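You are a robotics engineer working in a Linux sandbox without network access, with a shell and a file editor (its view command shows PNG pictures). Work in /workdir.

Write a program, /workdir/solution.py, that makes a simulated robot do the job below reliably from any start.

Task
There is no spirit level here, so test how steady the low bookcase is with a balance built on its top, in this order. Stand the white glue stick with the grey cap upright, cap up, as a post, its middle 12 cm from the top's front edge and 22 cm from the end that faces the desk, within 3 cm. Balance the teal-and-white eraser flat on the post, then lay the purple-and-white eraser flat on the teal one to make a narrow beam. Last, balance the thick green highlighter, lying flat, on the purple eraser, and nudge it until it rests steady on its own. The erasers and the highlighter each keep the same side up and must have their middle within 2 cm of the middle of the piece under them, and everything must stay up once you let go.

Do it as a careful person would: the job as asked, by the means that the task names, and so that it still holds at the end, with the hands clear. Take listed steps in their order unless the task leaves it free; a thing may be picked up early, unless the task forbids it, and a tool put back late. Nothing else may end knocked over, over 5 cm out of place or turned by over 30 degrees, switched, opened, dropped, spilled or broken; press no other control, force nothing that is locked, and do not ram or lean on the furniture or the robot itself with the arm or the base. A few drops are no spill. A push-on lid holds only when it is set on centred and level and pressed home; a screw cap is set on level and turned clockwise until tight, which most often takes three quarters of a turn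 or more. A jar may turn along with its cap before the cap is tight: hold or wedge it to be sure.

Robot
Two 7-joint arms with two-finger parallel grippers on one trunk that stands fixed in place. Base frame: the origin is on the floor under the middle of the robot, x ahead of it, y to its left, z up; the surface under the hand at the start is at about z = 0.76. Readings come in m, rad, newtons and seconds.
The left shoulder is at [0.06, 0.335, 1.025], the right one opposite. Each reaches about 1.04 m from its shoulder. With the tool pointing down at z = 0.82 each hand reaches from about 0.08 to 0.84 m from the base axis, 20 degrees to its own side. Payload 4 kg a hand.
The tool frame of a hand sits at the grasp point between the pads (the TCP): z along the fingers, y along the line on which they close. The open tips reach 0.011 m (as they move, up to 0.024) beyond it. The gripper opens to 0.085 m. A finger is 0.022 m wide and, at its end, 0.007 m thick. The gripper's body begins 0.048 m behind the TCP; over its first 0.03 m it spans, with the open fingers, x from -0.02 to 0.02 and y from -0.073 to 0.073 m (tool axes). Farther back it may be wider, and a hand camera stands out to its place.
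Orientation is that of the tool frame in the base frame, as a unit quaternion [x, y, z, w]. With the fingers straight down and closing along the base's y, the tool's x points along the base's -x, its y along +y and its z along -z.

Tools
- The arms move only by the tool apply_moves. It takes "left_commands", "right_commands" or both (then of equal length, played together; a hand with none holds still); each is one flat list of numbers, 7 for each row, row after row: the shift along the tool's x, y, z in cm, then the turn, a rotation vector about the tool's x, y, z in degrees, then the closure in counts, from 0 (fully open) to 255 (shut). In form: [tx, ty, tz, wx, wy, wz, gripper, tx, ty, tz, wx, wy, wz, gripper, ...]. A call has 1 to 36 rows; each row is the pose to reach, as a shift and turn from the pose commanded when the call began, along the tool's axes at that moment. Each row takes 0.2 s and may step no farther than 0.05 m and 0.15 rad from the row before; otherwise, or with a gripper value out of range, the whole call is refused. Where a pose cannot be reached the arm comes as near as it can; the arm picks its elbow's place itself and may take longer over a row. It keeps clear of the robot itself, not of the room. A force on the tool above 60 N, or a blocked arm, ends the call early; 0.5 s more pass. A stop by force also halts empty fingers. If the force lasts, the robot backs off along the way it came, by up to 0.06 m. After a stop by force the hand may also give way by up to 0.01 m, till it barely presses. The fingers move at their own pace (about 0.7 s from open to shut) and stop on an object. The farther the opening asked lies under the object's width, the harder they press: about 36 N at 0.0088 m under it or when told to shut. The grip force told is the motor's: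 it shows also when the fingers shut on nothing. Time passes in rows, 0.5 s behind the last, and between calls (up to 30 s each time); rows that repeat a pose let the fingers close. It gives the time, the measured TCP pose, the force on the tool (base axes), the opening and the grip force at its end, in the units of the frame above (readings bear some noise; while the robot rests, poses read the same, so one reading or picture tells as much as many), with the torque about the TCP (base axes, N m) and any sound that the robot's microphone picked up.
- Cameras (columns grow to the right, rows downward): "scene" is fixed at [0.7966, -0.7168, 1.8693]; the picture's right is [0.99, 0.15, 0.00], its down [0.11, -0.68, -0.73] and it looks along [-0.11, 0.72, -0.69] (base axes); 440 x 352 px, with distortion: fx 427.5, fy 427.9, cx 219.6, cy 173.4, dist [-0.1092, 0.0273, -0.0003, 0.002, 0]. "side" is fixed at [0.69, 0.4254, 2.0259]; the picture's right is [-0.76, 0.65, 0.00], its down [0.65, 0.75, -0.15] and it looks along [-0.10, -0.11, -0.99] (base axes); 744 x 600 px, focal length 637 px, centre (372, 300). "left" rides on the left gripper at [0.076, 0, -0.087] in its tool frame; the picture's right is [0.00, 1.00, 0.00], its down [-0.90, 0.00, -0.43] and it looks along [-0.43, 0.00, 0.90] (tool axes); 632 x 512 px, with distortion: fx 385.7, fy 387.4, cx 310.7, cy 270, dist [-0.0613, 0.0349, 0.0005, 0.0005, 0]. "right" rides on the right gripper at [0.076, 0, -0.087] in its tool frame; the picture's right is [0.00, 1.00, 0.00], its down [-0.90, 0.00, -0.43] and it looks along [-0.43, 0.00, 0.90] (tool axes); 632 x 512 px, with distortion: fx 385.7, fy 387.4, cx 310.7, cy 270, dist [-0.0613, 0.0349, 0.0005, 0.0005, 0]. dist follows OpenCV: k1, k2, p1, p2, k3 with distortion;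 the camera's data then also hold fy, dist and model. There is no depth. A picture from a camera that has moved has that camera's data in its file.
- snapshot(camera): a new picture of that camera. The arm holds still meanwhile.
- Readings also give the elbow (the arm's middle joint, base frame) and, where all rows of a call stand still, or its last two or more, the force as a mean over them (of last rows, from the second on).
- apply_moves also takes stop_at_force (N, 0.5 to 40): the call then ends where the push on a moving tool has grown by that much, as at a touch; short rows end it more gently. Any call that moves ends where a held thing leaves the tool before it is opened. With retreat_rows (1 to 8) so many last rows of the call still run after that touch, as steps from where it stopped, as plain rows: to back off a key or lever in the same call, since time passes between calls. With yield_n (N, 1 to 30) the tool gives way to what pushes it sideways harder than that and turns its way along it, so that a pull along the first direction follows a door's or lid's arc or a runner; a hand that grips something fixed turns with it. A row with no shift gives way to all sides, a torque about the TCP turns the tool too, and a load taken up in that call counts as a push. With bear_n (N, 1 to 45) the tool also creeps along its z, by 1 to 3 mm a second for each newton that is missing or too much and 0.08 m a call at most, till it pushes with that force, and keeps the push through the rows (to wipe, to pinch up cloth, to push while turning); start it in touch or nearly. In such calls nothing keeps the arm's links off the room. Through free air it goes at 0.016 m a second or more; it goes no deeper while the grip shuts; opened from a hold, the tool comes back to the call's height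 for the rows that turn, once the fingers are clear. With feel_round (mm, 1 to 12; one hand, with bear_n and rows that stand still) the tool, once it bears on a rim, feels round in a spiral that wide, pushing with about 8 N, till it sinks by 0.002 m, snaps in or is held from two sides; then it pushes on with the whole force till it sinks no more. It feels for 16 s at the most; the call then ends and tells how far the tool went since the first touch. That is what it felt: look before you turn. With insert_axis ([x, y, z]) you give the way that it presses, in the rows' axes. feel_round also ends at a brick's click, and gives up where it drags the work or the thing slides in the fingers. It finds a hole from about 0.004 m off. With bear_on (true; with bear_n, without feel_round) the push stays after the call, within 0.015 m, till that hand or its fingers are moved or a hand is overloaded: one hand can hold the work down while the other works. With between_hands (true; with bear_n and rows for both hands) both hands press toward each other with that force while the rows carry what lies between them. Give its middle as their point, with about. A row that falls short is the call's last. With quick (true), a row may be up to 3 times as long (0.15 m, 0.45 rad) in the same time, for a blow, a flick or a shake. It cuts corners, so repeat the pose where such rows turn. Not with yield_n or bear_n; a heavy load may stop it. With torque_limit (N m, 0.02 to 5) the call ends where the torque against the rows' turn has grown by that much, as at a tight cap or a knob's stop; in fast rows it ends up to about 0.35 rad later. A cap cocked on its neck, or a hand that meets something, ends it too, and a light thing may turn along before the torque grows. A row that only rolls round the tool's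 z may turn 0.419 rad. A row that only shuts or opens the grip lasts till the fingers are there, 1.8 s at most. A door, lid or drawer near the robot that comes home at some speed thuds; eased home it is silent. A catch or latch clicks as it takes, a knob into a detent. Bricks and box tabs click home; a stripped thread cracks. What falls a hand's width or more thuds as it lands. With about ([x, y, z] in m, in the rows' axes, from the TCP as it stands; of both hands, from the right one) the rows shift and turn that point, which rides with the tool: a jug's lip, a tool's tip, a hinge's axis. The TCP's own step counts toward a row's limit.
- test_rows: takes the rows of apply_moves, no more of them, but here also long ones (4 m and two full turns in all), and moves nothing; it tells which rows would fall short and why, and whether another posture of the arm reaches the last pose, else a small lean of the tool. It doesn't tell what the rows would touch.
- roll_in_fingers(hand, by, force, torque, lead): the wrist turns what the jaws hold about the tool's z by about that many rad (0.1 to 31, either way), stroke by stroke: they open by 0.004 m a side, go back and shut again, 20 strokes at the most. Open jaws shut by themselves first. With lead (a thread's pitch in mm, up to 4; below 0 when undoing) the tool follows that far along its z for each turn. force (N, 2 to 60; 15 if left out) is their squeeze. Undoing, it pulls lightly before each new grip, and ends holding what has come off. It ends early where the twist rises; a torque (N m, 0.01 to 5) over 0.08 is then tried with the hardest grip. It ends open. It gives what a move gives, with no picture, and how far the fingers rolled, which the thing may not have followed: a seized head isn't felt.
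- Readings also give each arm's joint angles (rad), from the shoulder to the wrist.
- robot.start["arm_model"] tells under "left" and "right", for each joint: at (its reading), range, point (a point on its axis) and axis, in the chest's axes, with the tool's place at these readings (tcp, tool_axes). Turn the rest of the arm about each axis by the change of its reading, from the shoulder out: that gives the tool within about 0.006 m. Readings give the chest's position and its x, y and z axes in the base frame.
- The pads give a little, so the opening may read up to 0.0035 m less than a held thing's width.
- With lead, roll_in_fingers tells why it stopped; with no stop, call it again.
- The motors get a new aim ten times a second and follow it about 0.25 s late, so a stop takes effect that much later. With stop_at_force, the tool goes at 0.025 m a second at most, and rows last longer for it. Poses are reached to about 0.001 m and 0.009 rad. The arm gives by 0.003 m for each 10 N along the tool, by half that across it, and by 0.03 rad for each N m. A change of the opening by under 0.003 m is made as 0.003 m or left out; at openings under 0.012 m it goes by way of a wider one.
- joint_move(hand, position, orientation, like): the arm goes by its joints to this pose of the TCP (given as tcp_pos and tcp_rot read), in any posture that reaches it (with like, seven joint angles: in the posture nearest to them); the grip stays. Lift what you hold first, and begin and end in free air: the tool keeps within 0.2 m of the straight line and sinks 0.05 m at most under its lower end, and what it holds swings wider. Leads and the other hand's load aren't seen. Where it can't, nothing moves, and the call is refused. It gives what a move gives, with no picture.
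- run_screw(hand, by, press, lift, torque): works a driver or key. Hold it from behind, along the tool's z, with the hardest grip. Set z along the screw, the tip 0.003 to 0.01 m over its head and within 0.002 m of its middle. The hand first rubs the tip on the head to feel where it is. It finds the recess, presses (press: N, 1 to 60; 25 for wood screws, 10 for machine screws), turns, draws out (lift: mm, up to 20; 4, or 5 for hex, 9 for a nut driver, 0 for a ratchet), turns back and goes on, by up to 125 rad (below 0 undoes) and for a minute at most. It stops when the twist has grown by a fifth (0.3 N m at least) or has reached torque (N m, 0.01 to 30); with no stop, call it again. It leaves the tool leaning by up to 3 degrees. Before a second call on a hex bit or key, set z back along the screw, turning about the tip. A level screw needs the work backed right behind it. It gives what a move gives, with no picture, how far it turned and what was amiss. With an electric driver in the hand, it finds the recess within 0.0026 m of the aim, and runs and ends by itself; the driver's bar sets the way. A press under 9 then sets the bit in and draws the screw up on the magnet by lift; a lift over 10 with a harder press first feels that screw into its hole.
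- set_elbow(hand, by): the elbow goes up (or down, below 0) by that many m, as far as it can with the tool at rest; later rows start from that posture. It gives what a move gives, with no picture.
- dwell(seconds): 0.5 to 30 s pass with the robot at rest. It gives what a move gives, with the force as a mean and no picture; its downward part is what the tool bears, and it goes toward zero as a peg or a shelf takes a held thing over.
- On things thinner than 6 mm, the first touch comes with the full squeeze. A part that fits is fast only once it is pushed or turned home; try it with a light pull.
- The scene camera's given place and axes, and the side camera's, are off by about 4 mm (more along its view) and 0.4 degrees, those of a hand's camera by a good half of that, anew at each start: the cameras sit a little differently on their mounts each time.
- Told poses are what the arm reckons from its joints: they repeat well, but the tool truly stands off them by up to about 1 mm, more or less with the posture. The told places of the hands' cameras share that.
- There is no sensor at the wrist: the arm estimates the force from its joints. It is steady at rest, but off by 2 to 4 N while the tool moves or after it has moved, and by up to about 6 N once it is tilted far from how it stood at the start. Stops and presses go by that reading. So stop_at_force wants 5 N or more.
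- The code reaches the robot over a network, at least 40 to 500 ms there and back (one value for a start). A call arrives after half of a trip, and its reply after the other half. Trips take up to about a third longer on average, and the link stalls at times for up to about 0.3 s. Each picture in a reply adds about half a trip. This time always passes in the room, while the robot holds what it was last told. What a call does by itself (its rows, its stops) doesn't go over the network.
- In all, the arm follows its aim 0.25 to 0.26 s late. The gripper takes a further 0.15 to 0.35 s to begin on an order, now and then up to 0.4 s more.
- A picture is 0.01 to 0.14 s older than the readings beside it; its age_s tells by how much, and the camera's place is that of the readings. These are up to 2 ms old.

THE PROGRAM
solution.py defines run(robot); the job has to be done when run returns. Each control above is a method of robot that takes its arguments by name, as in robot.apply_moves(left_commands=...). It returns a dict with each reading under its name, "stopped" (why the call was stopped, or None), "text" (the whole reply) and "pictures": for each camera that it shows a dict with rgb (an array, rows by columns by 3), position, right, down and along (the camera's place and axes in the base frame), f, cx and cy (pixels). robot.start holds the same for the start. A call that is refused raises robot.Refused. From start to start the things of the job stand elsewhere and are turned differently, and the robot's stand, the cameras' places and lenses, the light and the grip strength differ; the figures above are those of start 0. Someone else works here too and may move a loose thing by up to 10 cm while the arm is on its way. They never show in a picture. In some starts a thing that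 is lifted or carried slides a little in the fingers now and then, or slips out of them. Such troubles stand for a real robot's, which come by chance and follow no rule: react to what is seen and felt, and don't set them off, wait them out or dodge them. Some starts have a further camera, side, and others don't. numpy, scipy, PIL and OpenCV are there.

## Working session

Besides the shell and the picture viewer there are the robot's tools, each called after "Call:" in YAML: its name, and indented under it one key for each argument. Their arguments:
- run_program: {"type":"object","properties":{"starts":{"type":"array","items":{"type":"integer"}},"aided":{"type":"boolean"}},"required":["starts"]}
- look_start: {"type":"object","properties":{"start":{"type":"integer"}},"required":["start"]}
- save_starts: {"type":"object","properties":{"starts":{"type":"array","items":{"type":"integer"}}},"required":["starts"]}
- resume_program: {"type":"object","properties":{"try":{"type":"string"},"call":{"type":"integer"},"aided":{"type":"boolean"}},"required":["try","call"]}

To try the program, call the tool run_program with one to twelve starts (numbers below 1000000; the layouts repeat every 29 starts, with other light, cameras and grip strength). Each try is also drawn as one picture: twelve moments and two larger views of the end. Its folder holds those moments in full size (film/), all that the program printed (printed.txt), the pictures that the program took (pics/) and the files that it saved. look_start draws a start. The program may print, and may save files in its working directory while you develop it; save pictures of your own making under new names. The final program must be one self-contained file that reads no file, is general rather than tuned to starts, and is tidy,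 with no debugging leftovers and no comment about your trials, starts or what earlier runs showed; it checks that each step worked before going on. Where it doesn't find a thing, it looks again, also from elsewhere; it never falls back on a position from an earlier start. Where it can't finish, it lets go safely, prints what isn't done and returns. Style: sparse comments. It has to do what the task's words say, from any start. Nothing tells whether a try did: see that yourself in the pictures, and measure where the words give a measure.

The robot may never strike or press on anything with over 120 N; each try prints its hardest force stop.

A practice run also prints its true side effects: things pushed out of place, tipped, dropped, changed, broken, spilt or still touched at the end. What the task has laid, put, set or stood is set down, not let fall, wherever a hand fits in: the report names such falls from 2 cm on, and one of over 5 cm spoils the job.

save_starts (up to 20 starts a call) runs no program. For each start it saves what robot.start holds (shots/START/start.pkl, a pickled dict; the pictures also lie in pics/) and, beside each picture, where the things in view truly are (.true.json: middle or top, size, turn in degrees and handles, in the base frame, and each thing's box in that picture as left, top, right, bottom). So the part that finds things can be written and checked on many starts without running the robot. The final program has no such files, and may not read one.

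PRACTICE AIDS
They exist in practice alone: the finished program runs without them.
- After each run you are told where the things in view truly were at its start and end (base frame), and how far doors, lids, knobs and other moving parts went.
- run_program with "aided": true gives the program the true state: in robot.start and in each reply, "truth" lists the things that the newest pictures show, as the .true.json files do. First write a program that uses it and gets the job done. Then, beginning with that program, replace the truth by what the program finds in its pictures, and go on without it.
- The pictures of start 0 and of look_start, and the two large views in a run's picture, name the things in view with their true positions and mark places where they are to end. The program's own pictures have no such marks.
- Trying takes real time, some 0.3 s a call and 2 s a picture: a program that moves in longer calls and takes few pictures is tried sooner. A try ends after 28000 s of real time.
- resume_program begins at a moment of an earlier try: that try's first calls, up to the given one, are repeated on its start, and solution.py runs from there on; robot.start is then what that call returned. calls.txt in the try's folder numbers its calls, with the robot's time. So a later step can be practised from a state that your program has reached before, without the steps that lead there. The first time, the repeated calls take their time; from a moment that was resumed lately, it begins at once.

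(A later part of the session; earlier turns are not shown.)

```bash
cd /workdir && cat part3.py
```

```text
# Planning

class Grasp:
    """A way to take a resting piece. Jaws that come down askew square the piece up as they close."""

    def __init__(self, piece, pose, tool, opening, skew=0.0):
        self.piece, self.opening, self.skew = piece, min(opening, FULL_GAP), skew
        self.width = 2 * piece.half_extent(pose.rot, tool.rot[:, 1])
        self.tilt = np.arccos(-tool.rot[2, 2])
        self.held = tool.inverse() * pose
        self.tool = pose.inverse() * tool.turned(skew * UP, tool(lowest_edge(self.width)))
        self.seen = self.support = None

    def hang(self, rot):
        """How far the piece reaches below the TCP of a tool with these axes."""
        return -self.piece.bottom(Pose([0, 0, 0], rot) * self.held)


def grasps(piece, pose):
    """The grasps that suit a resting piece, each with a cost for being less than ideal."""
    if on_end(pose.rot):
        options = standing_grasps(piece, pose)
    else:
        options = lying_grasps(piece, pose)
    for cost, tool, skew in options:
        width = 2 * piece.half_extent(pose.rot, tool.rot[:, 1])
        askance = abs(wrapped(bearing(tool.rot[:, 2]) + skew - outward_at(pose.pos)))
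        if width < FULL_GAP - 0.015 and askance < rad(110):
            for spare, extra in ((0.03, 0), (0.012, 0.5)):
                opening = (width + 0.03 * abs(np.sin(skew))) / np.cos(skew) + spare
                yield cost + extra + 0.3 * askance, Grasp(piece, pose, tool, opening, skew)


def standing_grasps(piece, pose):
    for azimuth, tilt in itertools.product(outward_at(pose.pos) + rad(np.arange(-75, 76, 15)), rad([40, 50, 60])):
        rot = tool_axes(azimuth, tilt)
        yield abs(tilt - rad(45)), Pose(pose.pos + 0.003 * UP - 0.005 * rot[:, 2], rot), 0.0


def lying_grasps(piece, pose):
    for quarter, tilt in itertools.product(range(4), rad([40, 50, 30, 58, 20])):
        azimuth = bearing(pose.rot[:, 0]) + quarter * np.pi / 2
        rot = tool_axes(azimuth, tilt)
        edge = lowest_edge(2 * piece.half_extent(pose.rot, rot[:, 1]))
        if quarter % 2:
            options = [(ahead, 0) for ahead in (0, -0.004, -0.008)]
        else:
            options = [(share * piece.size[0], 0) for share in (0, -0.2, -0.38, 0.15, 0.32)]
            options += [(0, skew) for skew in rad([-42, -28, -14, 14, 28, 42]) if piece.is_round]
        for ahead, skew in options:
            tool = Pose(pose.pos + (ahead - 0.002) * heading(azimuth) - rot @ edge, rot)
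            tool = tool.shifted((TIP_HEIGHT - piece.half_extent(pose.rot)) * UP)
            yield abs(tilt - rad(40)) + 40 * abs(ahead) + 2.5 * abs(skew), tool, skew


def detour(piece, pose):
    """A cost for the regrasps that a resting piece needs before it can go onto the balance.

    A quarter turn in the hand works best on a side that faces the arm somewhat obliquely."""
    upper, inward = piece.upper_side(pose.rot), outward_at(pose.pos) + np.pi
    if upper[2] > 0.7 or piece is HIGHLIGHTER:
        return 0
    if upper[2] > -0.7:
        return 3 + 3 * abs(abs(wrapped(bearing(upper) - inward)) - 0.7)
    return 14 + 3 * abs(abs(wrapped(2 * (bearing(pose.rot[:, 1]) - inward))) / 2 - 0.7)


class Scene:
    """What is known of the top and the pieces, and which moves of the hand keep clear of them."""

    def __init__(self, top):
        self.top, self.where, self.built = top, {}, 0
        self.chance, self.variety = np.random.default_rng(0), 0.0

    # The pieces' places

    def site(self):
        return self.top.at(FROM_FRONT, FROM_END)

    def set_top_height(self, z):
        self.where = {piece: pose.shifted((z - self.top.z) * UP) for piece, pose in self.where.items()}
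        self.top.z = z

    def loose(self):
        return ORDER[self.built:]

    def missing(self):
        return [piece for piece in self.loose() if piece not in self.where]

    def hiding(self, view, pieces):
        return view.without([self.where[piece](piece.corners) for piece in pieces if piece in self.where])

    def lies_on(self, upper, lower):
        above, below = self.where[upper], self.where[lower]
        return upper.bottom(above) > below.pos[2] and apart(above.pos, below.pos) < 0.035

    def under(self, piece):
        return [other for other in self.where if self.lies_on(piece, other)]

    def over(self, piece):
        """The pieces that rest on this one, uppermost first."""
        return sorted((other for other in self.where if self.lies_on(other, piece)), key=lambda p: -self.where[p].pos[2])

    def locate(self, piece, views):
        """Searches for a piece on the top and then on each of the other pieces; tells whether it was found."""
        self.where.pop(piece, None)
        pose = search(piece, [self.hiding(view, ORDER[:self.built]) for view in views], self.top, self.top.z)
        for other, below in self.where.items():
            if not pose and not self.over(other):
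                pose = search(piece, views, self.top, below.pos[2] + other.half_extent(below.rot))
                pose = pose if pose and apart(pose.pos, below.pos) < 0.03 else None
        if pose:
            self.where[piece] = pose
        return bool(pose)

    def refresh(self, view):
        """Follows the loose pieces in a new view; a piece that is plainly gone is forgotten."""
        for piece in self.loose():
            known = self.where.get(piece)
            if not known:
                self.locate(piece, [view])
                continue
            clear = self.hiding(view, [other for other, pose in self.where.items() if pose.pos[2] > known.pos[2] + 0.01])
            in_view = piece.share_in(clear, known)
            pose, support = piece.fit_resting([clear], known) if in_view > 0.5 else (known, 0)
            if support > 0.6:
                self.where[piece] = piece.by_lettering([clear], pose) if in_view > 0.7 else known
            elif not self.locate(piece, [view]) and (in_view < 0.75 or support > 0.4):
                self.where[piece] = known

    def stack(self):
        """The pieces that are stacked in their order at the site, whether well or not."""
        post = self.where.get(GLUE)
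        if not post or not on_end(post.rot) or apart(post.pos, self.site()) > 0.04:
            return []
        pairs = itertools.takewhile(lambda p: p[1] in self.where and self.lies_on(p[1], p[0]), zip(ORDER, ORDER[1:]))
        return [GLUE] + [upper for _, upper in pairs]

    def offset(self, piece):
        """How far a piece's middle lies from where it belongs."""
        level = ORDER.index(piece)
        return apart(self.where[piece].pos, self.where[ORDER[level - 1]].pos if level else self.site())

    def review(self, views):
        """Checks the stack against these views and counts as built only the pieces that are as they should be."""
        stack, confirmed = self.stack(), False
        self.built = len(stack)
        for level, piece in reversed(list(enumerate(stack))):
            clear = [self.hiding(view, stack[level + 1:]) for view in views]
            pose, support = piece.fit_resting(clear, self.where[piece])
            if support > 0.5:
                self.where[piece] = pose if confirmed else piece.by_lettering(clear, pose)
                confirmed = True
            elif not confirmed:
                del self.where[piece]
                self.built = level
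        for view in views:
            self.refresh(view)
        good = list(itertools.takewhile(lambda piece: piece.is_right_way_up(self.where[piece].rot, 15)
                                        and self.offset(piece) < (0.026 if piece is GLUE else 0.014), self.stack()))
        if good and len(self.stack()) < len(ORDER) and apart(self.where[good[-1]].pos, self.where[GLUE].pos) > 0.005:
            good.pop()
        self.built = len(good)

    def in_the_way(self, piece):
        """The pieces that have to go before this one can be put in its place."""
        on_site = [other for other, pose in self.where.items() if other is not piece and not self.over(other)
                   and apart(pose(other.skin), self.site()).min() < 0.035 and other in self.loose()]
        return self.over(piece)[:1] or [other for other in on_site if piece is GLUE or self.under(other)]

    def neighbours(self, piece):
        """The free pieces near this one: the loose ones first, then the uppermost of the balance."""
        distances = {other: apart(pose.pos, self.where[piece].pos) for other, pose in self.where.items()}
        return sorted((other for other in distances if 0 < distances[other] < 0.14 and not self.over(other)),
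                      key=lambda other: distances[other] + (other not in self.loose()))

    # Keeping clear

    def obstacles(self, but=()):
        return np.vstack([self.top.fixtures] + [pose(piece.skin) for piece, pose in self.where.items() if piece not in but])

    def strain(self, tool, gap, points, load=None):
        """A cost for being near things or near the arm's limits; infinite where the pose won't do."""
        cost = arm_strain(tool)
        if cost == np.inf:
            return cost
        corners = hand_corners(tool, gap)
        heights = np.where(self.top.holds(corners, -0.03), corners[..., 2] - self.top.z, 1).min(1)
        boxes, local = hand_boxes(gap), tool.inverse()(points)
        local[:, 1] = np.abs(local[:, 1])
        local = local[(local[:, 1] < 0.1) & (np.abs(local[:, 0]) < 0.13) & (local[:, 2] < 0.05)]
        room = min(box_distance(local[:, None], boxes[:, 0], boxes[:, 1]).min(initial=1),
                   self.top.depth - self.top.measure(corners)[0].max(), heights[2:].min())
        if load:
            half = load.piece.size / 2
            room = min(room, box_distance((tool * load.held).inverse()(points), -half, half).min())
        return np.inf if room < 0.002 or heights.min() < 0.001 else cost + 60 * max(0, 0.018 - room)

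    def way_strain(self, poses, gap, points, load=None):
        worst = 0
        for first, second in zip(poses, poses[1:]):
            for pose in first.way_to(second, 0.015, 0.15):
                worst = max(worst, self.strain(pose, gap, points, load))
                if worst == np.inf:
                    return worst
        return worst

    def raised(self, pose):
        return pose.at_height(max(pose.pos[2], self.top.z + TRAVEL_HEIGHT))

    def shaft_strain(self, tool, gap, points):
        """The strain of moving between this pose and the travel height above it."""
        strain = self.strain(tool, gap, points)
        return strain if strain == np.inf else max(strain, self.way_strain([tool, self.raised(tool)], gap, points))

    def exposure(self, spot):
        """A cost for holding a load where a fall would take it off the top."""
        return 12 * max(0, 0.09 - min(self.top.measure(spot)))

    def route(self, start, end, gap, load=None):
        """The cheapest way up, across and on to the end, with its cost. It may bow out or turn the long way round."""
        points, short, options = self.obstacles(), start.turn_to(end), []
        for spin in [short] if norm(short) < 1.5 else [short, short * (1 - 2 * np.pi / norm(short))]:
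            halfway = turn(spin / 2) @ start.rot
            lowest = self.top.z + TRAVEL_HEIGHT
            if load:
                lowest = self.top.z + CARRY_HEIGHT + max(load.hang(rot) for rot in (start.rot, halfway, end.rot))
            heights = {max(lowest, start.pos[2]), *(lowest + np.array([0, 0.015, 0.04, 0.08, 0.11, 0.14]))}
            for z, bow in itertools.product(heights, (0, 0.02, 0.04, 0.07)):
                first, last = start.at_height(z), end.at_height(z)
                middle = Pose((first.pos + last.pos) / 2 - bow * self.top.axes[0], halfway)
                cost = 0.1 * norm(spin) + 5 * bow + 2 * (abs(z - start.pos[2]) + abs(z - end.pos[2]))
                if load:
                    cost += (z - lowest) * (3 + 40 * apart(start.pos, end.pos)) + self.exposure(middle.pos)
                if not load or self.top.holds(middle.pos, 0.035):
                    options.append((cost, [start, first, middle, last, end]))
        return cheapest(options, lambda way: self.way_strain(way[int(way[1].pos[2] > start.pos[2]):], gap, points, load))

    # Choosing grasps and places

    def free_spots(self, piece, near):
        """The handiest free spots of the top, each with a cost."""
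        points = np.vstack([self.obstacles([piece]), self.site()])
        spots = lattice(self.top.at(0.08, 0.08), *0.035 * self.top.axes, (3, 12)).reshape(-1, 3)
        costs = [2 * apart(spot, near) + 15 * max(0, 0.11 - apart(points, spot).min()) + 8 * apart(spot, SHOULDER)
                 for spot in spots]
        return [(costs[n] - min(costs), spots[n]) for n in np.argsort(costs)[:5] if apart(spots[n], self.site()) > 0.09]

    def seats(self, piece, rot):
        """The poses in which a piece of this attitude goes onto the balance, each with a cost."""
        if piece is GLUE:
            shifts = [np.zeros(3)] + [0.015 * heading(a) for a in rad(np.arange(0, 360, 45))]
            return [(40 * norm(shift), piece.resting(Pose(self.site() + shift, turn(yaw * UP) @ rot), self.top.z))
                    for shift in shifts for yaw in rad(np.arange(0, 360, 15))]
        post, below = self.where[GLUE].pos, ORDER[self.built - 1]
        if below is GLUE:
            # A beam at 45 degrees to the arm lets the hand come along it and, from the highlighter's side, across it.
            side = self.where[HIGHLIGHTER].pos - post if HIGHLIGHTER in self.where else -self.top.axes[1]
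            beam = outward_at(post) + np.pi / 4 * np.sign(wrapped(bearing(side) - outward_at(post)))
            yaws = [(quarter % 2, beam + quarter * np.pi / 2) for quarter in range(4)]
        else:
            beam = bearing(self.where[below].rot[:, 0]) + (np.pi / 2 if piece is HIGHLIGHTER else 0)
            yaws = [(0, beam), (0, beam + np.pi)]
        z = self.where[below].pos[2] + below.half_extent(self.where[below].rot)
        return [(cost, piece.resting(Pose(post, turn((yaw - bearing(rot[:, 0])) * UP) @ rot), z)) for cost, yaw in yaws]

    def places(self, grasp, spots):
        """Yields (cost, pose) for the grasped piece, best first: on the given spots, or else on the balance."""
        piece, options = grasp.piece, []
        for quarter in (0, 1, -1) if spots or piece is GLUE else (0,):
            rot = piece.levelled(turn([0, quarter * np.pi / 2, 0]) @ tool_axes(0, grasp.tilt) @ grasp.held.rot)
            if spots and (piece is GLUE or not on_end(rot)):
                poses = [(cost, piece.resting(Pose(spot, turn(yaw * UP) @ rot), self.top.z))
                         for cost, spot in spots for yaw in rad(np.arange(0, 360, 15))]
                options += [(cost + abs(quarter) + detour(piece, pose), pose) for cost, pose in poses]
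            elif not spots and piece.is_right_way_up(rot, 12):
                options += self.seats(piece, rot)
        points = self.obstacles([piece] if spots else [piece, *ORDER[:self.built]])

        def awkwardness(pose):
            tool = pose * grasp.held.inverse()
            cost = self.strain(tool, grasp.width, points, grasp)
            if cost < np.inf:
                cost += 0.3 * abs(wrapped(bearing(tool.rot[:, 2]) - outward_at(tool.pos)))
                cost += self.shaft_strain(tool, grasp.width + 0.012, points)
            return cost / 2

        return ranked(options, awkwardness)

    def best_grasp(self, piece, to_balance):
        pose = self.where[piece]
        spots = None if to_balance else self.free_spots(piece, pose.pos)
        points = self.obstacles([piece, *self.under(piece)])

        def difficulty(grasp):
            tool = pose * grasp.tool
            cost = self.shaft_strain(tool, grasp.opening, points)
            if cost < np.inf and grasp.skew:
                cost += self.strain(tool, grasp.width, points, grasp)
            return cost if cost == np.inf else cost + next(self.places(grasp, spots), (np.inf,))[0]

        options = [(cost + self.variety * self.chance.random(), grasp) for cost, grasp in grasps(piece, pose)]
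        return cheapest(options, difficulty)[1]

    def best_stroke(self, piece):
        """A pose of the shut fingers just over a round piece, from which a stroke sideways rolls it back."""
        pose, points, options = self.where[piece], self.obstacles([piece]), []
        if piece.is_right_way_up(pose.rot, 9) or self.under(piece):
            return None
        stroke = self.stroke(piece)
        for azimuth, tilt in itertools.product(bearing(pose.rot[:, 0]) + rad([0, 180]), rad([40, 50, 30])):
            rot = tool_axes(azimuth, tilt)
            tool = Pose(pose.pos + (piece.size[2] / 2 + 0.004) * UP - stroke / 4 - rot @ lowest_edge(0), rot)
            options.append((abs(tilt - rad(40)), Grasp(piece, pose, tool, 0)))
        return cheapest(options, lambda grasp: self.shaft_strain(pose * grasp.tool, 0, points)
                        + self.strain((pose * grasp.tool).shifted(stroke / 2), 0.03, points, grasp))[1]

    def stroke(self, piece):
        """The finger travel that rolls the lettering to the top, or as far that way as the fingertips are wide."""
        rot = self.where[piece].rot
        roll = np.arctan2(rot[2, 1], rot[2, 2]) % (2 * np.pi)
        roll -= 2 * np.pi * (roll > rad(255))
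        return np.cross(UP, rot[:, 0]) * piece.size[2] * np.clip(roll, -1.1, 1.1)

    def way_for(self, load, start, to_balance):
        """A goal for the load and the tool's way to near it: over it on the top, or level with it beside the post."""
        spots = None if to_balance else self.free_spots(load.piece, start.pos)
        plans = []
        for cost, goal in itertools.islice(self.places(load, spots), 12):
            over = (goal * load.held.inverse()).shifted(CARRY_HEIGHT * UP)
            stops = self.waiting_places(load, start, over) if to_balance and self.built else [(0, over)]
            for more, stop in itertools.islice(stops, 4):
                length, way = self.route(start, stop, load.width, load)
                if way:
                    plans.append((cost + more + length, goal, way))
            if len(plans) >= 4:
                break
        if not plans:
            raise Trouble(f"there is no way to carry the {load.piece.name}")
        return min(plans, key=lambda plan: plan[0])[1:]

    def waiting_places(self, load, start, over):
        """Yields (cost, pose) beside the post where the load can rise clear of everything, best first."""
        points, others = self.obstacles(), self.obstacles(ORDER[:self.built])
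        stops = [over.shifted(distance * heading(a)) for a in rad(np.arange(0, 360, 20)) for distance in (0.08, 0.105)]
        options = [(2 * apart(stop.pos, start.pos) + 3 * apart(stop.pos, over.pos) + self.exposure(stop.pos)
                    + 15 * max(0, 0.06 - apart(others, stop.pos).min()), stop) for stop in stops]
        low = self.top.z + CARRY_HEIGHT + load.hang(over.rot)
        return ranked(options, lambda stop: self.way_strain([stop.at_height(low), stop, over], load.width, points, load))
```

```bash
cd /workdir && cat part4.py
```

```text
# Motion

class Arm:
    def __init__(self, robot, side):
        self.robot, self.side = robot, side
        self.read(robot.start)
        self.aim, self.opening = self.tool, self.gap

    def read(self, reply):
        pos, rot, self.gap, self.squeeze, self.force, self.joints = (
            np.array(reply[f"{self.side}_{name}"]) for name in
            ("tcp_pos", "tcp_rot", "finger_gap", "grasp_force", "ft_force", "joint angles"))
        self.tool = Pose(pos, Rot.from_quat(rot).as_matrix())
        return reply

    def play(self, rows, **options):
        """Plays up to 36 rows of (pose, opening); tells whether they ran to their end."""
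        commands = []
        for pose, opening in rows:
            step = self.aim.inverse() * pose
            commands += [*100 * step.pos, *Rot.from_matrix(step.rot).as_rotvec(degrees=True),
                         np.clip(255 * (1 - opening / FULL_GAP), 0, 255)]
        reply = self.read(self.robot.apply_moves(**{f"{self.side}_commands": list(map(float, commands))}, **options))
        goal, self.opening = rows[-1]
        arrived = not reply["stopped"] and self.tool.is_near(goal, 0.012, 0.06)
        self.aim = goal if arrived else self.tool
        return arrived

    def move(self, *goals, step=0.03, swing=0.12, guard=None):
        """Goes straight from goal to goal; tells whether it got to the last."""
        way = [pose for first, second in zip((self.aim, *goals), goals) for pose in first.way_to(second, step, swing)]
        options = {"stop_at_force": guard} if guard else {}
        for first in range(0, len(way), 36):
            if not self.play([(pose, self.opening) for pose in way[first:first + 36]], **options):
                return False
        if norm(self.tool.pos - self.aim.pos) > 0.002:
            self.aim = Pose(self.tool.pos, self.aim.rot)
        return True

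    def go(self, *goals, **options):
        if not self.move(*goals, **options):
            raise Trouble("the hand did not get where it was sent")

    def jaws(self, opening, rows):
        self.play([(self.aim, gap) for gap in np.linspace(self.opening, min(opening, FULL_GAP), rows + 1)[1:]])

    def wait(self, seconds):
        self.read(self.robot.dwell(seconds=seconds))

    def is_wound_up(self):
        return (np.abs(self.joints[[2, 4, 6]]) > (1.0, 2.4, 2.8)).any() or self.joints[5] < 0

    def unfold(self, goal):
        """Takes up the plain elbow-up posture that the plans count on."""
        self.read(self.robot.joint_move(hand=self.side, position=goal.pos.tolist(), like=[0, 0, 0, 1.6, 0, 0.7, 0],
                                        orientation=Rot.from_matrix(goal.rot).as_quat().tolist()))
        self.aim = goal

    def lower_to_touch(self, depth):
        """Sinks in millimetre steps till the tool stalls against a rising force; tells whether it did."""
        heights, forces = [self.tool.pos[2]], [self.force[2]]
        for _ in range(round(depth / 0.001)):
            if not self.play([(self.aim.shifted(-0.001 * UP), self.opening)]):
                return False
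            heights.append(self.tool.pos[2])
            forces.append(self.force[2])
            stalled = len(heights) > 2 and heights[-3] - heights[-1] < 0.0006 and forces[-1] - forces[-3] > 1
            if stalled or len(heights) > 2 and forces[-1] - min(forces) > 6:
                return self.play([(self.aim.at_height(max(self.aim.pos[2], heights[-1] - 0.0005)), self.opening)])
        return False


HOME = Pose([0.48, 0.28, 1.24], tool_axes(0, rad(45)))


class Builder:
    def __init__(self, robot):
        self.robot, self.arm = robot, Arm(robot, "left")
        self.camera = self.scene = self.load = None

    # Looking

    def look(self):
        view = View(self.robot.snapshot(camera="left")["pictures"]["left"], self.arm.tool, self.arm.gap)
        return self.camera.prepare(view) if self.camera else view

    def survey(self):
        """Finds the top and the pieces from high above, widening the round of looks where needed."""
        idle = Arm(self.robot, "right")
        idle.move(Pose([0.30, -0.22, 1.22], idle.aim.rot))
        self.arm.opening = FULL_GAP
        self.arm.unfold(HOME)
        rounds = [[(0.50, 0.25, 1.30, 0, 48), (0.58, 0.38, 1.20, -12, 45),
                   (0.62, 0.20, 1.26, 0, 38), (0.58, 0.05, 1.20, 12, 45)],
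                  [(0.50, -0.05, 1.32, -10, 42), (0.45, 0.20, 1.20, 0, 58), (0.50, 0.50, 1.32, 5, 42)]]
        views = []
        for stations in rounds:
            for x, y, z, azimuth, tilt in stations:
                self.arm.go(Pose([x, y, z], tool_axes(rad(azimuth), rad(tilt))))
                views.append(self.look())
            try:
                self.camera = Camera(views)
                self.scene = Scene(Top([self.camera.prepare(view) for view in views]))
                break
            except Trouble:
                if stations is rounds[-1]:
                    raise
        for piece in ORDER:
            self.scene.locate(piece, views)

    def find_missing(self):
        """Looks along the top, from in front and then from either side, till all loose pieces are found."""
        scene, top, views = self.scene, self.scene.top, []
        rounds = ((-0.08, 0.28, 0, 45), (0.03, 0.22, -20, 38), (-0.03, 0.22, 30, 45))
        for (x, height, azimuth, tilt), y in itertools.product(rounds, np.arange(0, top.length, 0.15)):
            if not scene.missing():
                return
            station = Pose(top.at(x, (FROM_END + y) % top.length, height),
                           tool_axes(bearing(top.axes[0]) + rad(azimuth), rad(tilt)))
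            if scene.strain(station, FULL_GAP, scene.obstacles()) < np.inf:
                self.travel(station, FULL_GAP)
                views = [self.look()] + views[:1]
                for piece in scene.missing():
                    if not scene.locate(piece, views[:1]):
                        scene.locate(piece, views)

    def inspect(self):
        """Looks at the balance from above and from in front."""
        site, views = self.scene.site(), []
        for back, tilt in ((0.04, 40), (0.15, 45)):
            station = Pose(site - back * heading(outward_at(site)), tool_axes(outward_at(site), rad(tilt)))
            self.travel(self.scene.raised(station), FULL_GAP)
            views.append(self.look())
        self.scene.review(views)

    # Taking

    def rise(self):
        if self.arm.aim.pos[2] < self.scene.raised(self.arm.aim).pos[2] - 0.003:
            self.arm.move(self.scene.raised(self.arm.aim), step=0.015)
        if self.arm.aim.pos[2] < self.scene.raised(self.arm.aim).pos[2] - 0.03:
            raise Trouble("the hand could not rise")

    def travel(self, goal, opening):
        """Takes the empty hand up and over to a high pose; a wound-up arm is unfolded in free air first."""
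        self.rise()
        self.arm.opening = opening
        _, way = self.scene.route(self.arm.aim, goal, opening)
        if way and not self.arm.is_wound_up() and self.arm.move(*way[1:]):
            return
        self.arm.move(Pose(HOME.pos, self.arm.aim.rot))
        if apart(self.arm.tool.pos, HOME.pos) > 0.06:
            raise Trouble("the hand could not draw back")
        self.arm.unfold(HOME)
        _, way = self.scene.route(HOME, goal, opening)
        if not way:
            raise Trouble("the hand has no free way")
        self.arm.go(*way[1:])

    def approach(self, piece, choose):
        """Comes down to the grasp that `choose` gives, looking at each stage; starts over if the piece has moved.

        Returns the grasp, or None if there is none."""
        scene, stage = self.scene, 0
        for _ in range(18):
            if piece not in scene.where:
                raise Trouble(f"the {piece.name} is not where it was")
            pose = scene.where[piece]
            if stage == 0 and not (grasp := choose()):
                return None
            tool = pose * grasp.tool if not piece.is_round else self.squared(grasp, pose)
            if stage == 0:
                self.travel(scene.raised(tool), grasp.opening)
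            elif scene.shaft_strain(tool, grasp.opening, scene.obstacles([piece, *scene.under(piece)])) == np.inf:
                stage = 0
                continue
            elif stage == 1:
                self.arm.go(tool.at_height(pose.pos[2] + piece.half_extent(pose.rot) + 0.04), step=0.02)
            else:
                self.arm.go(tool.at_height(self.arm.aim.pos[2]))
                if not self.arm.move(tool, step=0.006, guard=8):
                    self.rise()
                    stage = 0
            scene.refresh(self.look())
            if piece not in scene.where or not scene.where[piece].is_near(pose, (0.006, 0.005, 0.003)[stage], 0.2):
                stage = 0
            elif stage == 2:
                return grasp
            else:
                stage += 1
        raise Trouble(f"the {piece.name} did not keep still")

    def feel_top(self):
        """Finds the top's height with the fingertips, which have to end a hair above it."""
        start = self.arm.aim
        if not self.arm.lower_to_touch(0.014):
            raise Trouble("the fingers did not find the top")
        level = hand_corners(self.arm.tool, self.arm.gap)[0, :, 2].min()
        if abs(level - self.scene.top.z) > 0.004:
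            raise Trouble("the fingers met something on the top")
        goal = start.shifted((level - self.scene.top.z) * UP)
        self.scene.set_top_height(level)
        self.arm.go(goal)

    def grip(self, grasp):
        """Shuts the jaws on the piece and measures how it sits in them."""
        piece, arm = grasp.piece, self.arm
        if not on_end(self.scene.where[piece].rot) and not self.scene.under(piece):
            self.feel_top()
        arm.jaws(grasp.width - SQUEEZE, 12 if grasp.skew else 6)
        view = self.look()
        guess = view.tool * grasp.held
        guess = Pose(guess.pos, piece.levelled(guess.rot)).at_height(self.scene.where[piece].pos[2])
        lengthwise = guess.rot[:, 0] * [1, 1, 0]
        pose, support = max((piece.fit_resting([view], guess.shifted(k * lengthwise)) for k in (0, -0.005, 0.005)),
                            key=lambda fit: fit[1])
        if abs(arm.gap - grasp.width) > 0.003 or support < 0.4:
            arm.jaws(grasp.opening, 6)
            raise Trouble(f"the fingers did not get the {piece.name} squarely")
        pose = Pose(pose.pos, guess.rot)
        if piece.is_round:
            pose = piece.by_lettering([view], pose)
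        grasp.held = view.tool.inverse() * pose
        grasp.held.pos[1] = 0
        for _ in range(3):
            pose, support = piece.fit_held(view, pose)
        grasp.seen, grasp.support = view.tool.inverse() * pose, min(support, 0.95)
        self.load = grasp
        del self.scene.where[piece]

    def check_load(self):
        """Checks that the load is still held, and follows any slide by the change in its picture."""
        load, piece = self.load, self.load.piece
        if self.arm.gap < load.width - 0.0035 and self.arm.squeeze < 5:
            self.load = None
            self.arm.wait(1.5)
            raise Trouble(f"the {piece.name} slipped out of the fingers")
        view = self.look()
        before, pads = view.tool * load.seen, view.tool([0, 0, 0.01])
        fits = [piece.fit_held(view, before)]
        if fits[0][1] < 0.8 * load.support:
            drops = np.arange(-0.004, 0.5 * np.ptp(before(piece.skin)[:, 2]), 0.004)
            fits += [piece.fit_held(view, before.shifted(-drop * UP).turned(swing * view.tool.rot[:, 1], pads))
                     for drop in drops for swing in rad(np.arange(-30, 31, 6))]
        pose, support = max(fits, key=lambda f: f[1] - 2 * norm(f[0].pos - before.pos) - 0.4 * norm(before.turn_to(f[0])))
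        if support < 0.35:
            raise Trouble(f"the {piece.name} can't be made out in the fingers")
        if not pose.is_near(before, 0.002, rad(3)):
            seen = view.tool.inverse() * pose
            load.held, load.seen = seen * load.seen.inverse() * load.held, seen
            load.held.pos[1] = 0
        return view

    # Carrying and setting down

    def carry(self, way):
        """Follows a way in short legs, checking the load after each; returns the last view, or None to plan anew."""
        held, view = self.load.held, None
        for leg in [pose for first, second in zip(way, way[1:]) for pose in first.way_to(second, 0.09, 1.0)]:
            goal = leg * held * self.load.held.inverse()
            if view and goal.is_near(self.arm.aim, 0.003, 0.02):
                continue
            arrived = self.arm.move(goal, step=0.012, swing=0.1)
            view = self.check_load()
            if not arrived or not self.load.held.is_near(held, 0.01, rad(6)):
                return None
        return view

    def deliver(self, to_balance):
        for _ in range(4):
            goal, way = self.scene.way_for(self.load, self.arm.aim, to_balance)
            if view := self.carry(way):
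                break
        else:
            raise Trouble(f"the {self.load.piece.name} could not be carried")
        if to_balance and self.scene.built:
            self.check_balance(view)
            self.carry([self.arm.aim, (goal * self.load.held.inverse()).shifted(CARRY_HEIGHT * UP)])
        self.set_down(goal)

    def check_balance(self, view):
        """Checks, as far as the load leaves it in view, that the balance is still there to take it."""
        view = view.without([(view.tool * self.load.held)(self.load.piece.corners)])
        upper = ORDER[self.scene.built - 1]
        known = self.scene.where[upper]
        pose, support = upper.fit_resting([view], known)
        if upper.share_in(view, known) > 0.7 and (support < 0.3 or apart(pose.pos, known.pos) > 0.006):
            raise Trouble(f"the {upper.name} is no longer in its place")

    def set_down(self, goal):
        """Lowers the load onto the goal from just over it and lets go, nudging it back till it rests on its own."""
        load, piece = self.load, self.load.piece
        on_top = piece.bottom(goal) < self.scene.top.z + 0.005
        for _ in range(5):
            for _ in range(4):
                hover = goal.shifted(0.005 * UP)
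                self.arm.move(hover * load.held.inverse(), step=0.005, swing=0.05)
                if (self.check_load().tool * load.held).is_near(hover, 0.0025, rad(3)):
                    break
            touched = self.arm.lower_to_touch(0.025 if on_top else 0.013)
            pose = self.check_load().tool * load.held
            if not touched:
                raise Trouble(f"the {piece.name} found nothing to rest on")
            pose = pose.at_height(goal.pos[2])
            if not pose.is_near(goal, 0.006 if on_top else 0.003, rad(5)):
                continue
            pose = Pose(pose.pos, piece.levelled(pose.rot))
            self.arm.jaws(load.width + 0.006, 10)
            drift = np.zeros(3) if on_top else self.watch(piece, pose)
            if norm(drift) < 0.0015:
                self.scene.where[piece] = pose
                return self.let_go()
            goal = goal.shifted(-0.0015 * drift / norm(drift))
            self.arm.jaws(load.width - SQUEEZE, 8)
        raise Trouble(f"the {piece.name} would not rest steady")

    def watch(self, piece, pose):
        """How far a round piece creeps towards one of the parted fingers."""
        if not piece.is_round:
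            return np.zeros(3)
        self.arm.wait(2.5)
        now, support = piece.fit_resting([self.look()], pose)
        sideways = self.arm.aim.rot[:, 1]
        return sideways * ((now.pos - pose.pos) @ sideways) * (support > 0.25)

    def let_go(self):
        piece, width, self.load = self.load.piece, self.load.width, None
        points = self.scene.obstacles([piece, *(self.scene.under(piece) if piece in self.scene.where else [])])
        roomy = self.scene.shaft_strain(self.arm.aim, width + 0.03, points) < 1
        self.arm.jaws(width + (0.03 if roomy else 0.012), 4)
        self.arm.move(self.arm.aim.shifted(0.05 * UP), step=0.01)

    def free_hand(self):
        """Sets down whatever is held, on a free spot or else on what is right below."""
        try:
            if self.load:
                self.arm.jaws(self.load.width - SQUEEZE, 4)
                self.check_load()
                self.deliver(False)
        except Trouble:
            if self.load:
                self.arm.lower_to_touch(self.arm.aim.pos[2] - self.scene.top.z)
                self.let_go()

    # The job

    def transfer(self, piece, to_balance):
        """Takes a piece to the balance, or to a handier place and attitude on the top; tells whether there is a way."""
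        grasp = self.approach(piece, lambda: self.scene.best_grasp(piece, to_balance))
        if grasp:
            self.grip(grasp)
            self.scene.built = min(self.scene.built, ORDER.index(piece))
            self.deliver(to_balance)
        return bool(grasp)

    def roll_back(self, piece):
        """Rolls a round piece under the fingertips towards having its lettering up; tells whether there is a way."""
        if not self.approach(piece, lambda: self.scene.best_stroke(piece)):
            return False
        stroke = self.scene.stroke(piece)
        if not self.arm.lower_to_touch(0.009):
            raise Trouble(f"the fingers did not find the {piece.name}")
        self.arm.move(self.arm.aim.shifted(-0.001 * UP))
        self.arm.move(self.arm.aim.shifted(stroke), step=0.0015)
        self.arm.move(self.arm.aim.shifted(0.03 * UP), step=0.004)
        self.scene.where[piece] = self.scene.where[piece].shifted(stroke / 2)
        return True

    def advance(self):
        """Puts the next piece on the balance, or makes one move that brings that nearer."""
        scene, piece = self.scene, ORDER[self.scene.built]
        self.find_missing()
        if piece not in scene.where:
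            others = [other for other in scene.loose() if other in scene.where and not scene.over(other)]
            if others:
                self.transfer(scene.chance.choice(others), False)
            raise Trouble(f"the {piece.name} is nowhere to be seen")
        blockers = scene.in_the_way(piece)
        if not blockers and (self.transfer(piece, True) or piece is HIGHLIGHTER and self.roll_back(piece)):
            return
        if not any(self.transfer(other, False) for other in blockers or [piece, *scene.neighbours(piece)]):
            raise Trouble(f"there is no room to take the {piece.name}")

    def attempt(self, step):
        try:
            step()
            return True
        except (Trouble, self.robot.Refused) as trouble:
            print(f"Setback: {trouble}.")
            return False

    def build(self):
        failures = 0
        for _ in range(40):
            failures = 0 if self.attempt(self.advance) else failures + 1
            self.scene.variety = 0.4 * max(0, failures - 1)
            self.attempt(self.free_hand)
            if self.attempt(self.inspect) and self.scene.built == len(ORDER):
                self.arm.wait(3)
                self.attempt(self.inspect)
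            if self.scene.built == len(ORDER) or failures == 8:
                return

    def withdraw(self):
        self.free_hand()
        self.travel(HOME, FULL_GAP)

    def report(self):
        for level, piece in enumerate(ORDER):
            if not self.scene or level >= self.scene.built:
                print(f"Not done: the {piece.name} is not in its place.")
            elif level:
                print(f"The {piece.name} lies {1000 * self.scene.offset(piece):.0f} mm off the middle of the piece below.")
            else:
                x, y = 100 * self.scene.top.measure(self.scene.where[piece].pos)
                print(f"The {piece.name} stands {x:.1f} cm from the front edge and {y:.1f} cm from the desk end.")


def run(robot):
    builder = Builder(robot)
    if builder.attempt(builder.survey):
        builder.attempt(builder.build)
        builder.attempt(builder.withdraw)
    builder.report()
```

```bash
cd /workdir && cat dbg.py mk.sh d2.py exp.py; diff <(cat part1.py part2.py part3.py part4.py) core.py && echo same; ls runs; ls runs/011_start3 | head -20
```

```text
# ---- development wrapper (not part of the final program) ----
import pickle, time, traceback
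_run = run
class _Spy:
    def __init__(self, robot):
        self.robot, self.start, self.Refused = robot, robot.start, robot.Refused
        self.T = {'teal': dict(centre=[0.73, 0.38, 0.906]), 'purple': dict(centre=[0.74, 0.03, 0.906])}
        self.seen = set(); self.log = []; self.b = None; self.rel = None; self.lines = []; self.n = 0; self.clock = 0
        self.hook(robot.start)
    def say(self, *a, loud=True):
        s = '[%d %.0fs] ' % (self.n, self.clock) + ' '.join(str(np.round(x, 4)) if isinstance(x, (np.ndarray, float)) else str(x) for x in a)
        self.lines.append(s)
        if loud: print(s)
    def hook(self, r):
        self.clock = r.get('clock', self.clock)
        if 'truth' not in r: return
        T, new = self.T, {}
        er = [t for t in r['truth'] if t['name'] == 'eraser']
        if len(er) == 2: new['teal'], new['purple'] = er
        elif len(er) == 1: new[min(('teal', 'purple'), key=lambda n: norm(np.subtract(T[n]['centre'], er[0]['centre'])))] = er[0]
        for t in r['truth']:
            if t['name'] == 'glue stick': new['glue'] = t
            if t['name'] == 'highlighter': new['hl'] = t
        held = _KEY[self.b.load.name] if self.b and self.b.load else None
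        for n, t in new.items():
            if n != held and n in T and norm(np.subtract(T[n]['centre'], t['centre'])) > 0.003:
                self.say('MOVED', n, T[n]['centre'], t['centre'], t['yaw'], t['tilt'], 'tcp', self.b.arm.tool.pos if self.b else 0)
            T[n] = t
        self.seen = set(new)
    def __getattr__(self, name):
        f = getattr(self.robot, name)
        def call(**kw):
            r = f(**kw); self.n += 1; self.hook(r)
            if r.get('stopped'): self.say('STOP', r['stopped'][:90], np.array(r.get('left_tcp_pos', 0)), np.array(r.get('left_ft_force', 0)))
            if name == 'snapshot':
                st = [f.name for f in traceback.extract_stack()][-5:-2]
                a = self.b.arm
                self.log.append(dict(tag='/'.join(st[-2:]), n=self.n, pic=r['pictures']['left'], pos=a.tool.pos, rot=a.tool.rot, gap=a.gap, T=dict(self.T), seen=set(self.seen),
                                     load=self.b.load and self.b.load.name, built=self.b.built))
            return r
        return call
_KEY = {'glue stick': 'glue', 'teal eraser': 'teal', 'purple eraser': 'purple', 'highlighter': 'hl'}
def run(robot):
    spy = _Spy(robot); aided = 'truth' in robot.start
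    init, check, refresh, fit_tower, watch, touch = Builder.__init__, Builder.check_load, Builder.refresh, Builder.fit_tower, Builder.watch, Arm.lower_to_touch
    def err(piece, pose):
        k = _KEY[piece.name]
        return np.round(1000 * (pose.pos - spy.T[k]['centre']), 1) if aided and k in spy.seen else None
    def init2(self, r): init(self, r); spy.b = self
    def check2(self):
        old = self.held
        v = check(self); e = err(self.load, v.tool * self.held)
        d = np.round(1000 * (self.held.pos - old.pos), 1); a = np.degrees(norm(old.turn_to(self.held)))
        spy.say('HELD', self.load.name, 'err', e, 'slide', d, round(a, 1), 'sup', round(self.held_support, 2), loud=norm(d) > 3 or a > 2 or (e is not None and (norm(e[:2]) > 2.5 or abs(e[2]) > 3.5)))
        return v
    def refresh2(self, view):
        refresh(self, view)
        for p in self.loose():
            e = err(p, self.where[p]) if p in self.where else 'MISSING'
            spy.say('LOOSE', p.name, e, loud=e is not None and (isinstance(e, str) or norm(e) > 6))
    def fit_tower2(self, views, level):
        p, s = fit_tower(self, views, level); e = err(ORDER[level], p)
        spy.say('TOWER', self.built, level, len(views), e, round(s, 2), loud=(e is not None and norm(e) > 4) or (s < 0.55 and level == self.built - 1))
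        return p, s
    def watch2(self, piece):
        d = watch(self, piece); spy.say('WATCH', piece.name, d if d is None else d * 1000, loud=d is None or norm(d) > 0.0009); return d
    def touch2(self, depth):
        z = self.tool.pos[2]; r = touch(self, depth); spy.say('TOUCH', r, round(1000 * (z - self.tool.pos[2]), 1), self.force, loud=not r); return r
    Builder.__init__, Builder.check_load, Builder.refresh, Builder.fit_tower, Builder.watch, Arm.lower_to_touch = init2, check2, refresh2, fit_tower2, watch2, touch2
    try: _run(spy)
    finally:
        spy.say('END', 'cpu', round(time.process_time()))
        open('dbg.txt', 'w').write('\n'.join(spy.lines) + '\n')
        for l in spy.log:
            l['pic'] = dict(l['pic']); l['pic']['rgb'] = cv2.imencode('.png', l['pic']['rgb'])[1]
        pickle.dump(spy.log, open('log2.pkl', 'wb'))
#!/bin/sh
cat core.py dbg.py > solution.py && python -c "import solution"
import pickle,sys,glob
from core import *
np.set_printoptions(precision=2,suppress=True,linewidth=200)
P=dict(zip(('glue','teal','purple','hl'),ORDER)); KEY={p.name:k for k,p in P.items()}
def load(r,only=None):
    L=pickle.load(open(r+'/log2.pkl','rb')); V=[]
    for i,l in enumerate(L):
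        if only and i>3 and not only(l): continue
        l['pic']['rgb']=cv2.imdecode(l['pic']['rgb'],1)
        v=View(l['pic'],Pose(l['pos'],l['rot']),l['gap']); v.__dict__.update({k:l[k] for k in('tag','n','T','seen','load','built')}); v.i=i; V.append(v); l['pic']=None
    cam=Camera(V[:4])
    for v in V: cam.prepare(v)
    return V
def truth(v,k):
    T=v.T[k]; R=turn(UP*rad(T['yaw']))
    if k=='glue' and T['tilt']<45: R=UPRIGHT
    return Pose(T['centre'],R)
PAL=np.array([(255,0,255),(150,100,50),(255,170,0),(0,0,0),(255,255,255),(0,200,200),(130,0,255),(0,200,0)],np.uint8)
def lab(v): return (PAL[v.label]*(0.4+0.6*v.open[...,None])).astype(np.uint8)
def save(ims,cols,f='v/a.png'):
    ims=list(ims)
    while len(ims)%cols: ims.append(np.zeros_like(ims[0]))
    cv2.imwrite(f,np.vstack([np.hstack(ims[i:i+cols]) for i in range(0,len(ims),cols)])[...,::-1])
def small(v,w=474,im=None):
    im=cv2.resize(v.rgb.astype(np.uint8) if im is None else im,(w,int(w*.81)),interpolation=cv2.INTER_AREA)
    cv2.putText(im,f'{v.n} {v.tag}',(3,14),0,0.45,(0,255,255),1); return im
def crop(v,pc,pose,S=316,z=None,label=''):
    px=np.clip(v.project(pose(pc.corners)),0,[632,512]); c=(px.min(0)+px.max(0))/2; z=z or S/(1.15*(px.max(0)-px.min(0)).max())
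    M=np.array([[z,0,S/2-z*c[0]],[0,z,S/2-z*c[1]]]); im=cv2.warpAffine(v.rgb.astype(np.uint8),M,(S,S),flags=cv2.INTER_CUBIC)
    pts,n,col=pc.outline(v,pose); p=v.project(pose(pts)); off,f=v.edges(p,n,2,col)
    for a,b,o,ff in zip(p,n,off,f):
        q=M@np.r_[a,1]; cv2.circle(im,(int(round(q[0])),int(round(q[1]))),1,(255,255,0) if ff and abs(o)<1.5 else (255,0,0),-1)
    cv2.putText(im,label or f'{v.n} {v.tag}',(3,14),0,0.45,(0,255,255),1)
    return im
if __name__=='__main__':
    ns=list(map(int,sys.argv[4:])); V=load(sys.argv[1],(lambda l:l['n'] in ns) if ns else None)
    if ns: save([small(v,int(sys.argv[3])) for v in V if v.n in ns],int(sys.argv[2]))
    else: print([(v.n,v.tag) for v in V])

def run(robot):
    print(robot.start['text'][:900])
same
003_start4
004_start4
005_start4
006_start0
006_start1
006_start2
006_start3
007_start3
008_start0
008_start2
008_start3
009_start1
009_start10
009_start11
009_start13
009_start18
009_start19
009_start25
009_start5
009_start6
009_start7
009_start8
009_start9
010_start5
011_start1
011_start12
011_start13
011_start14
011_start15
011_start18
011_start19
011_start2
011_start3
011_start6
011_start8
011_start9
012_start12
013_start3
calls.txt
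dbg.txt
film
film.png
log2.pkl
pics
printed.txt
solution.py
```

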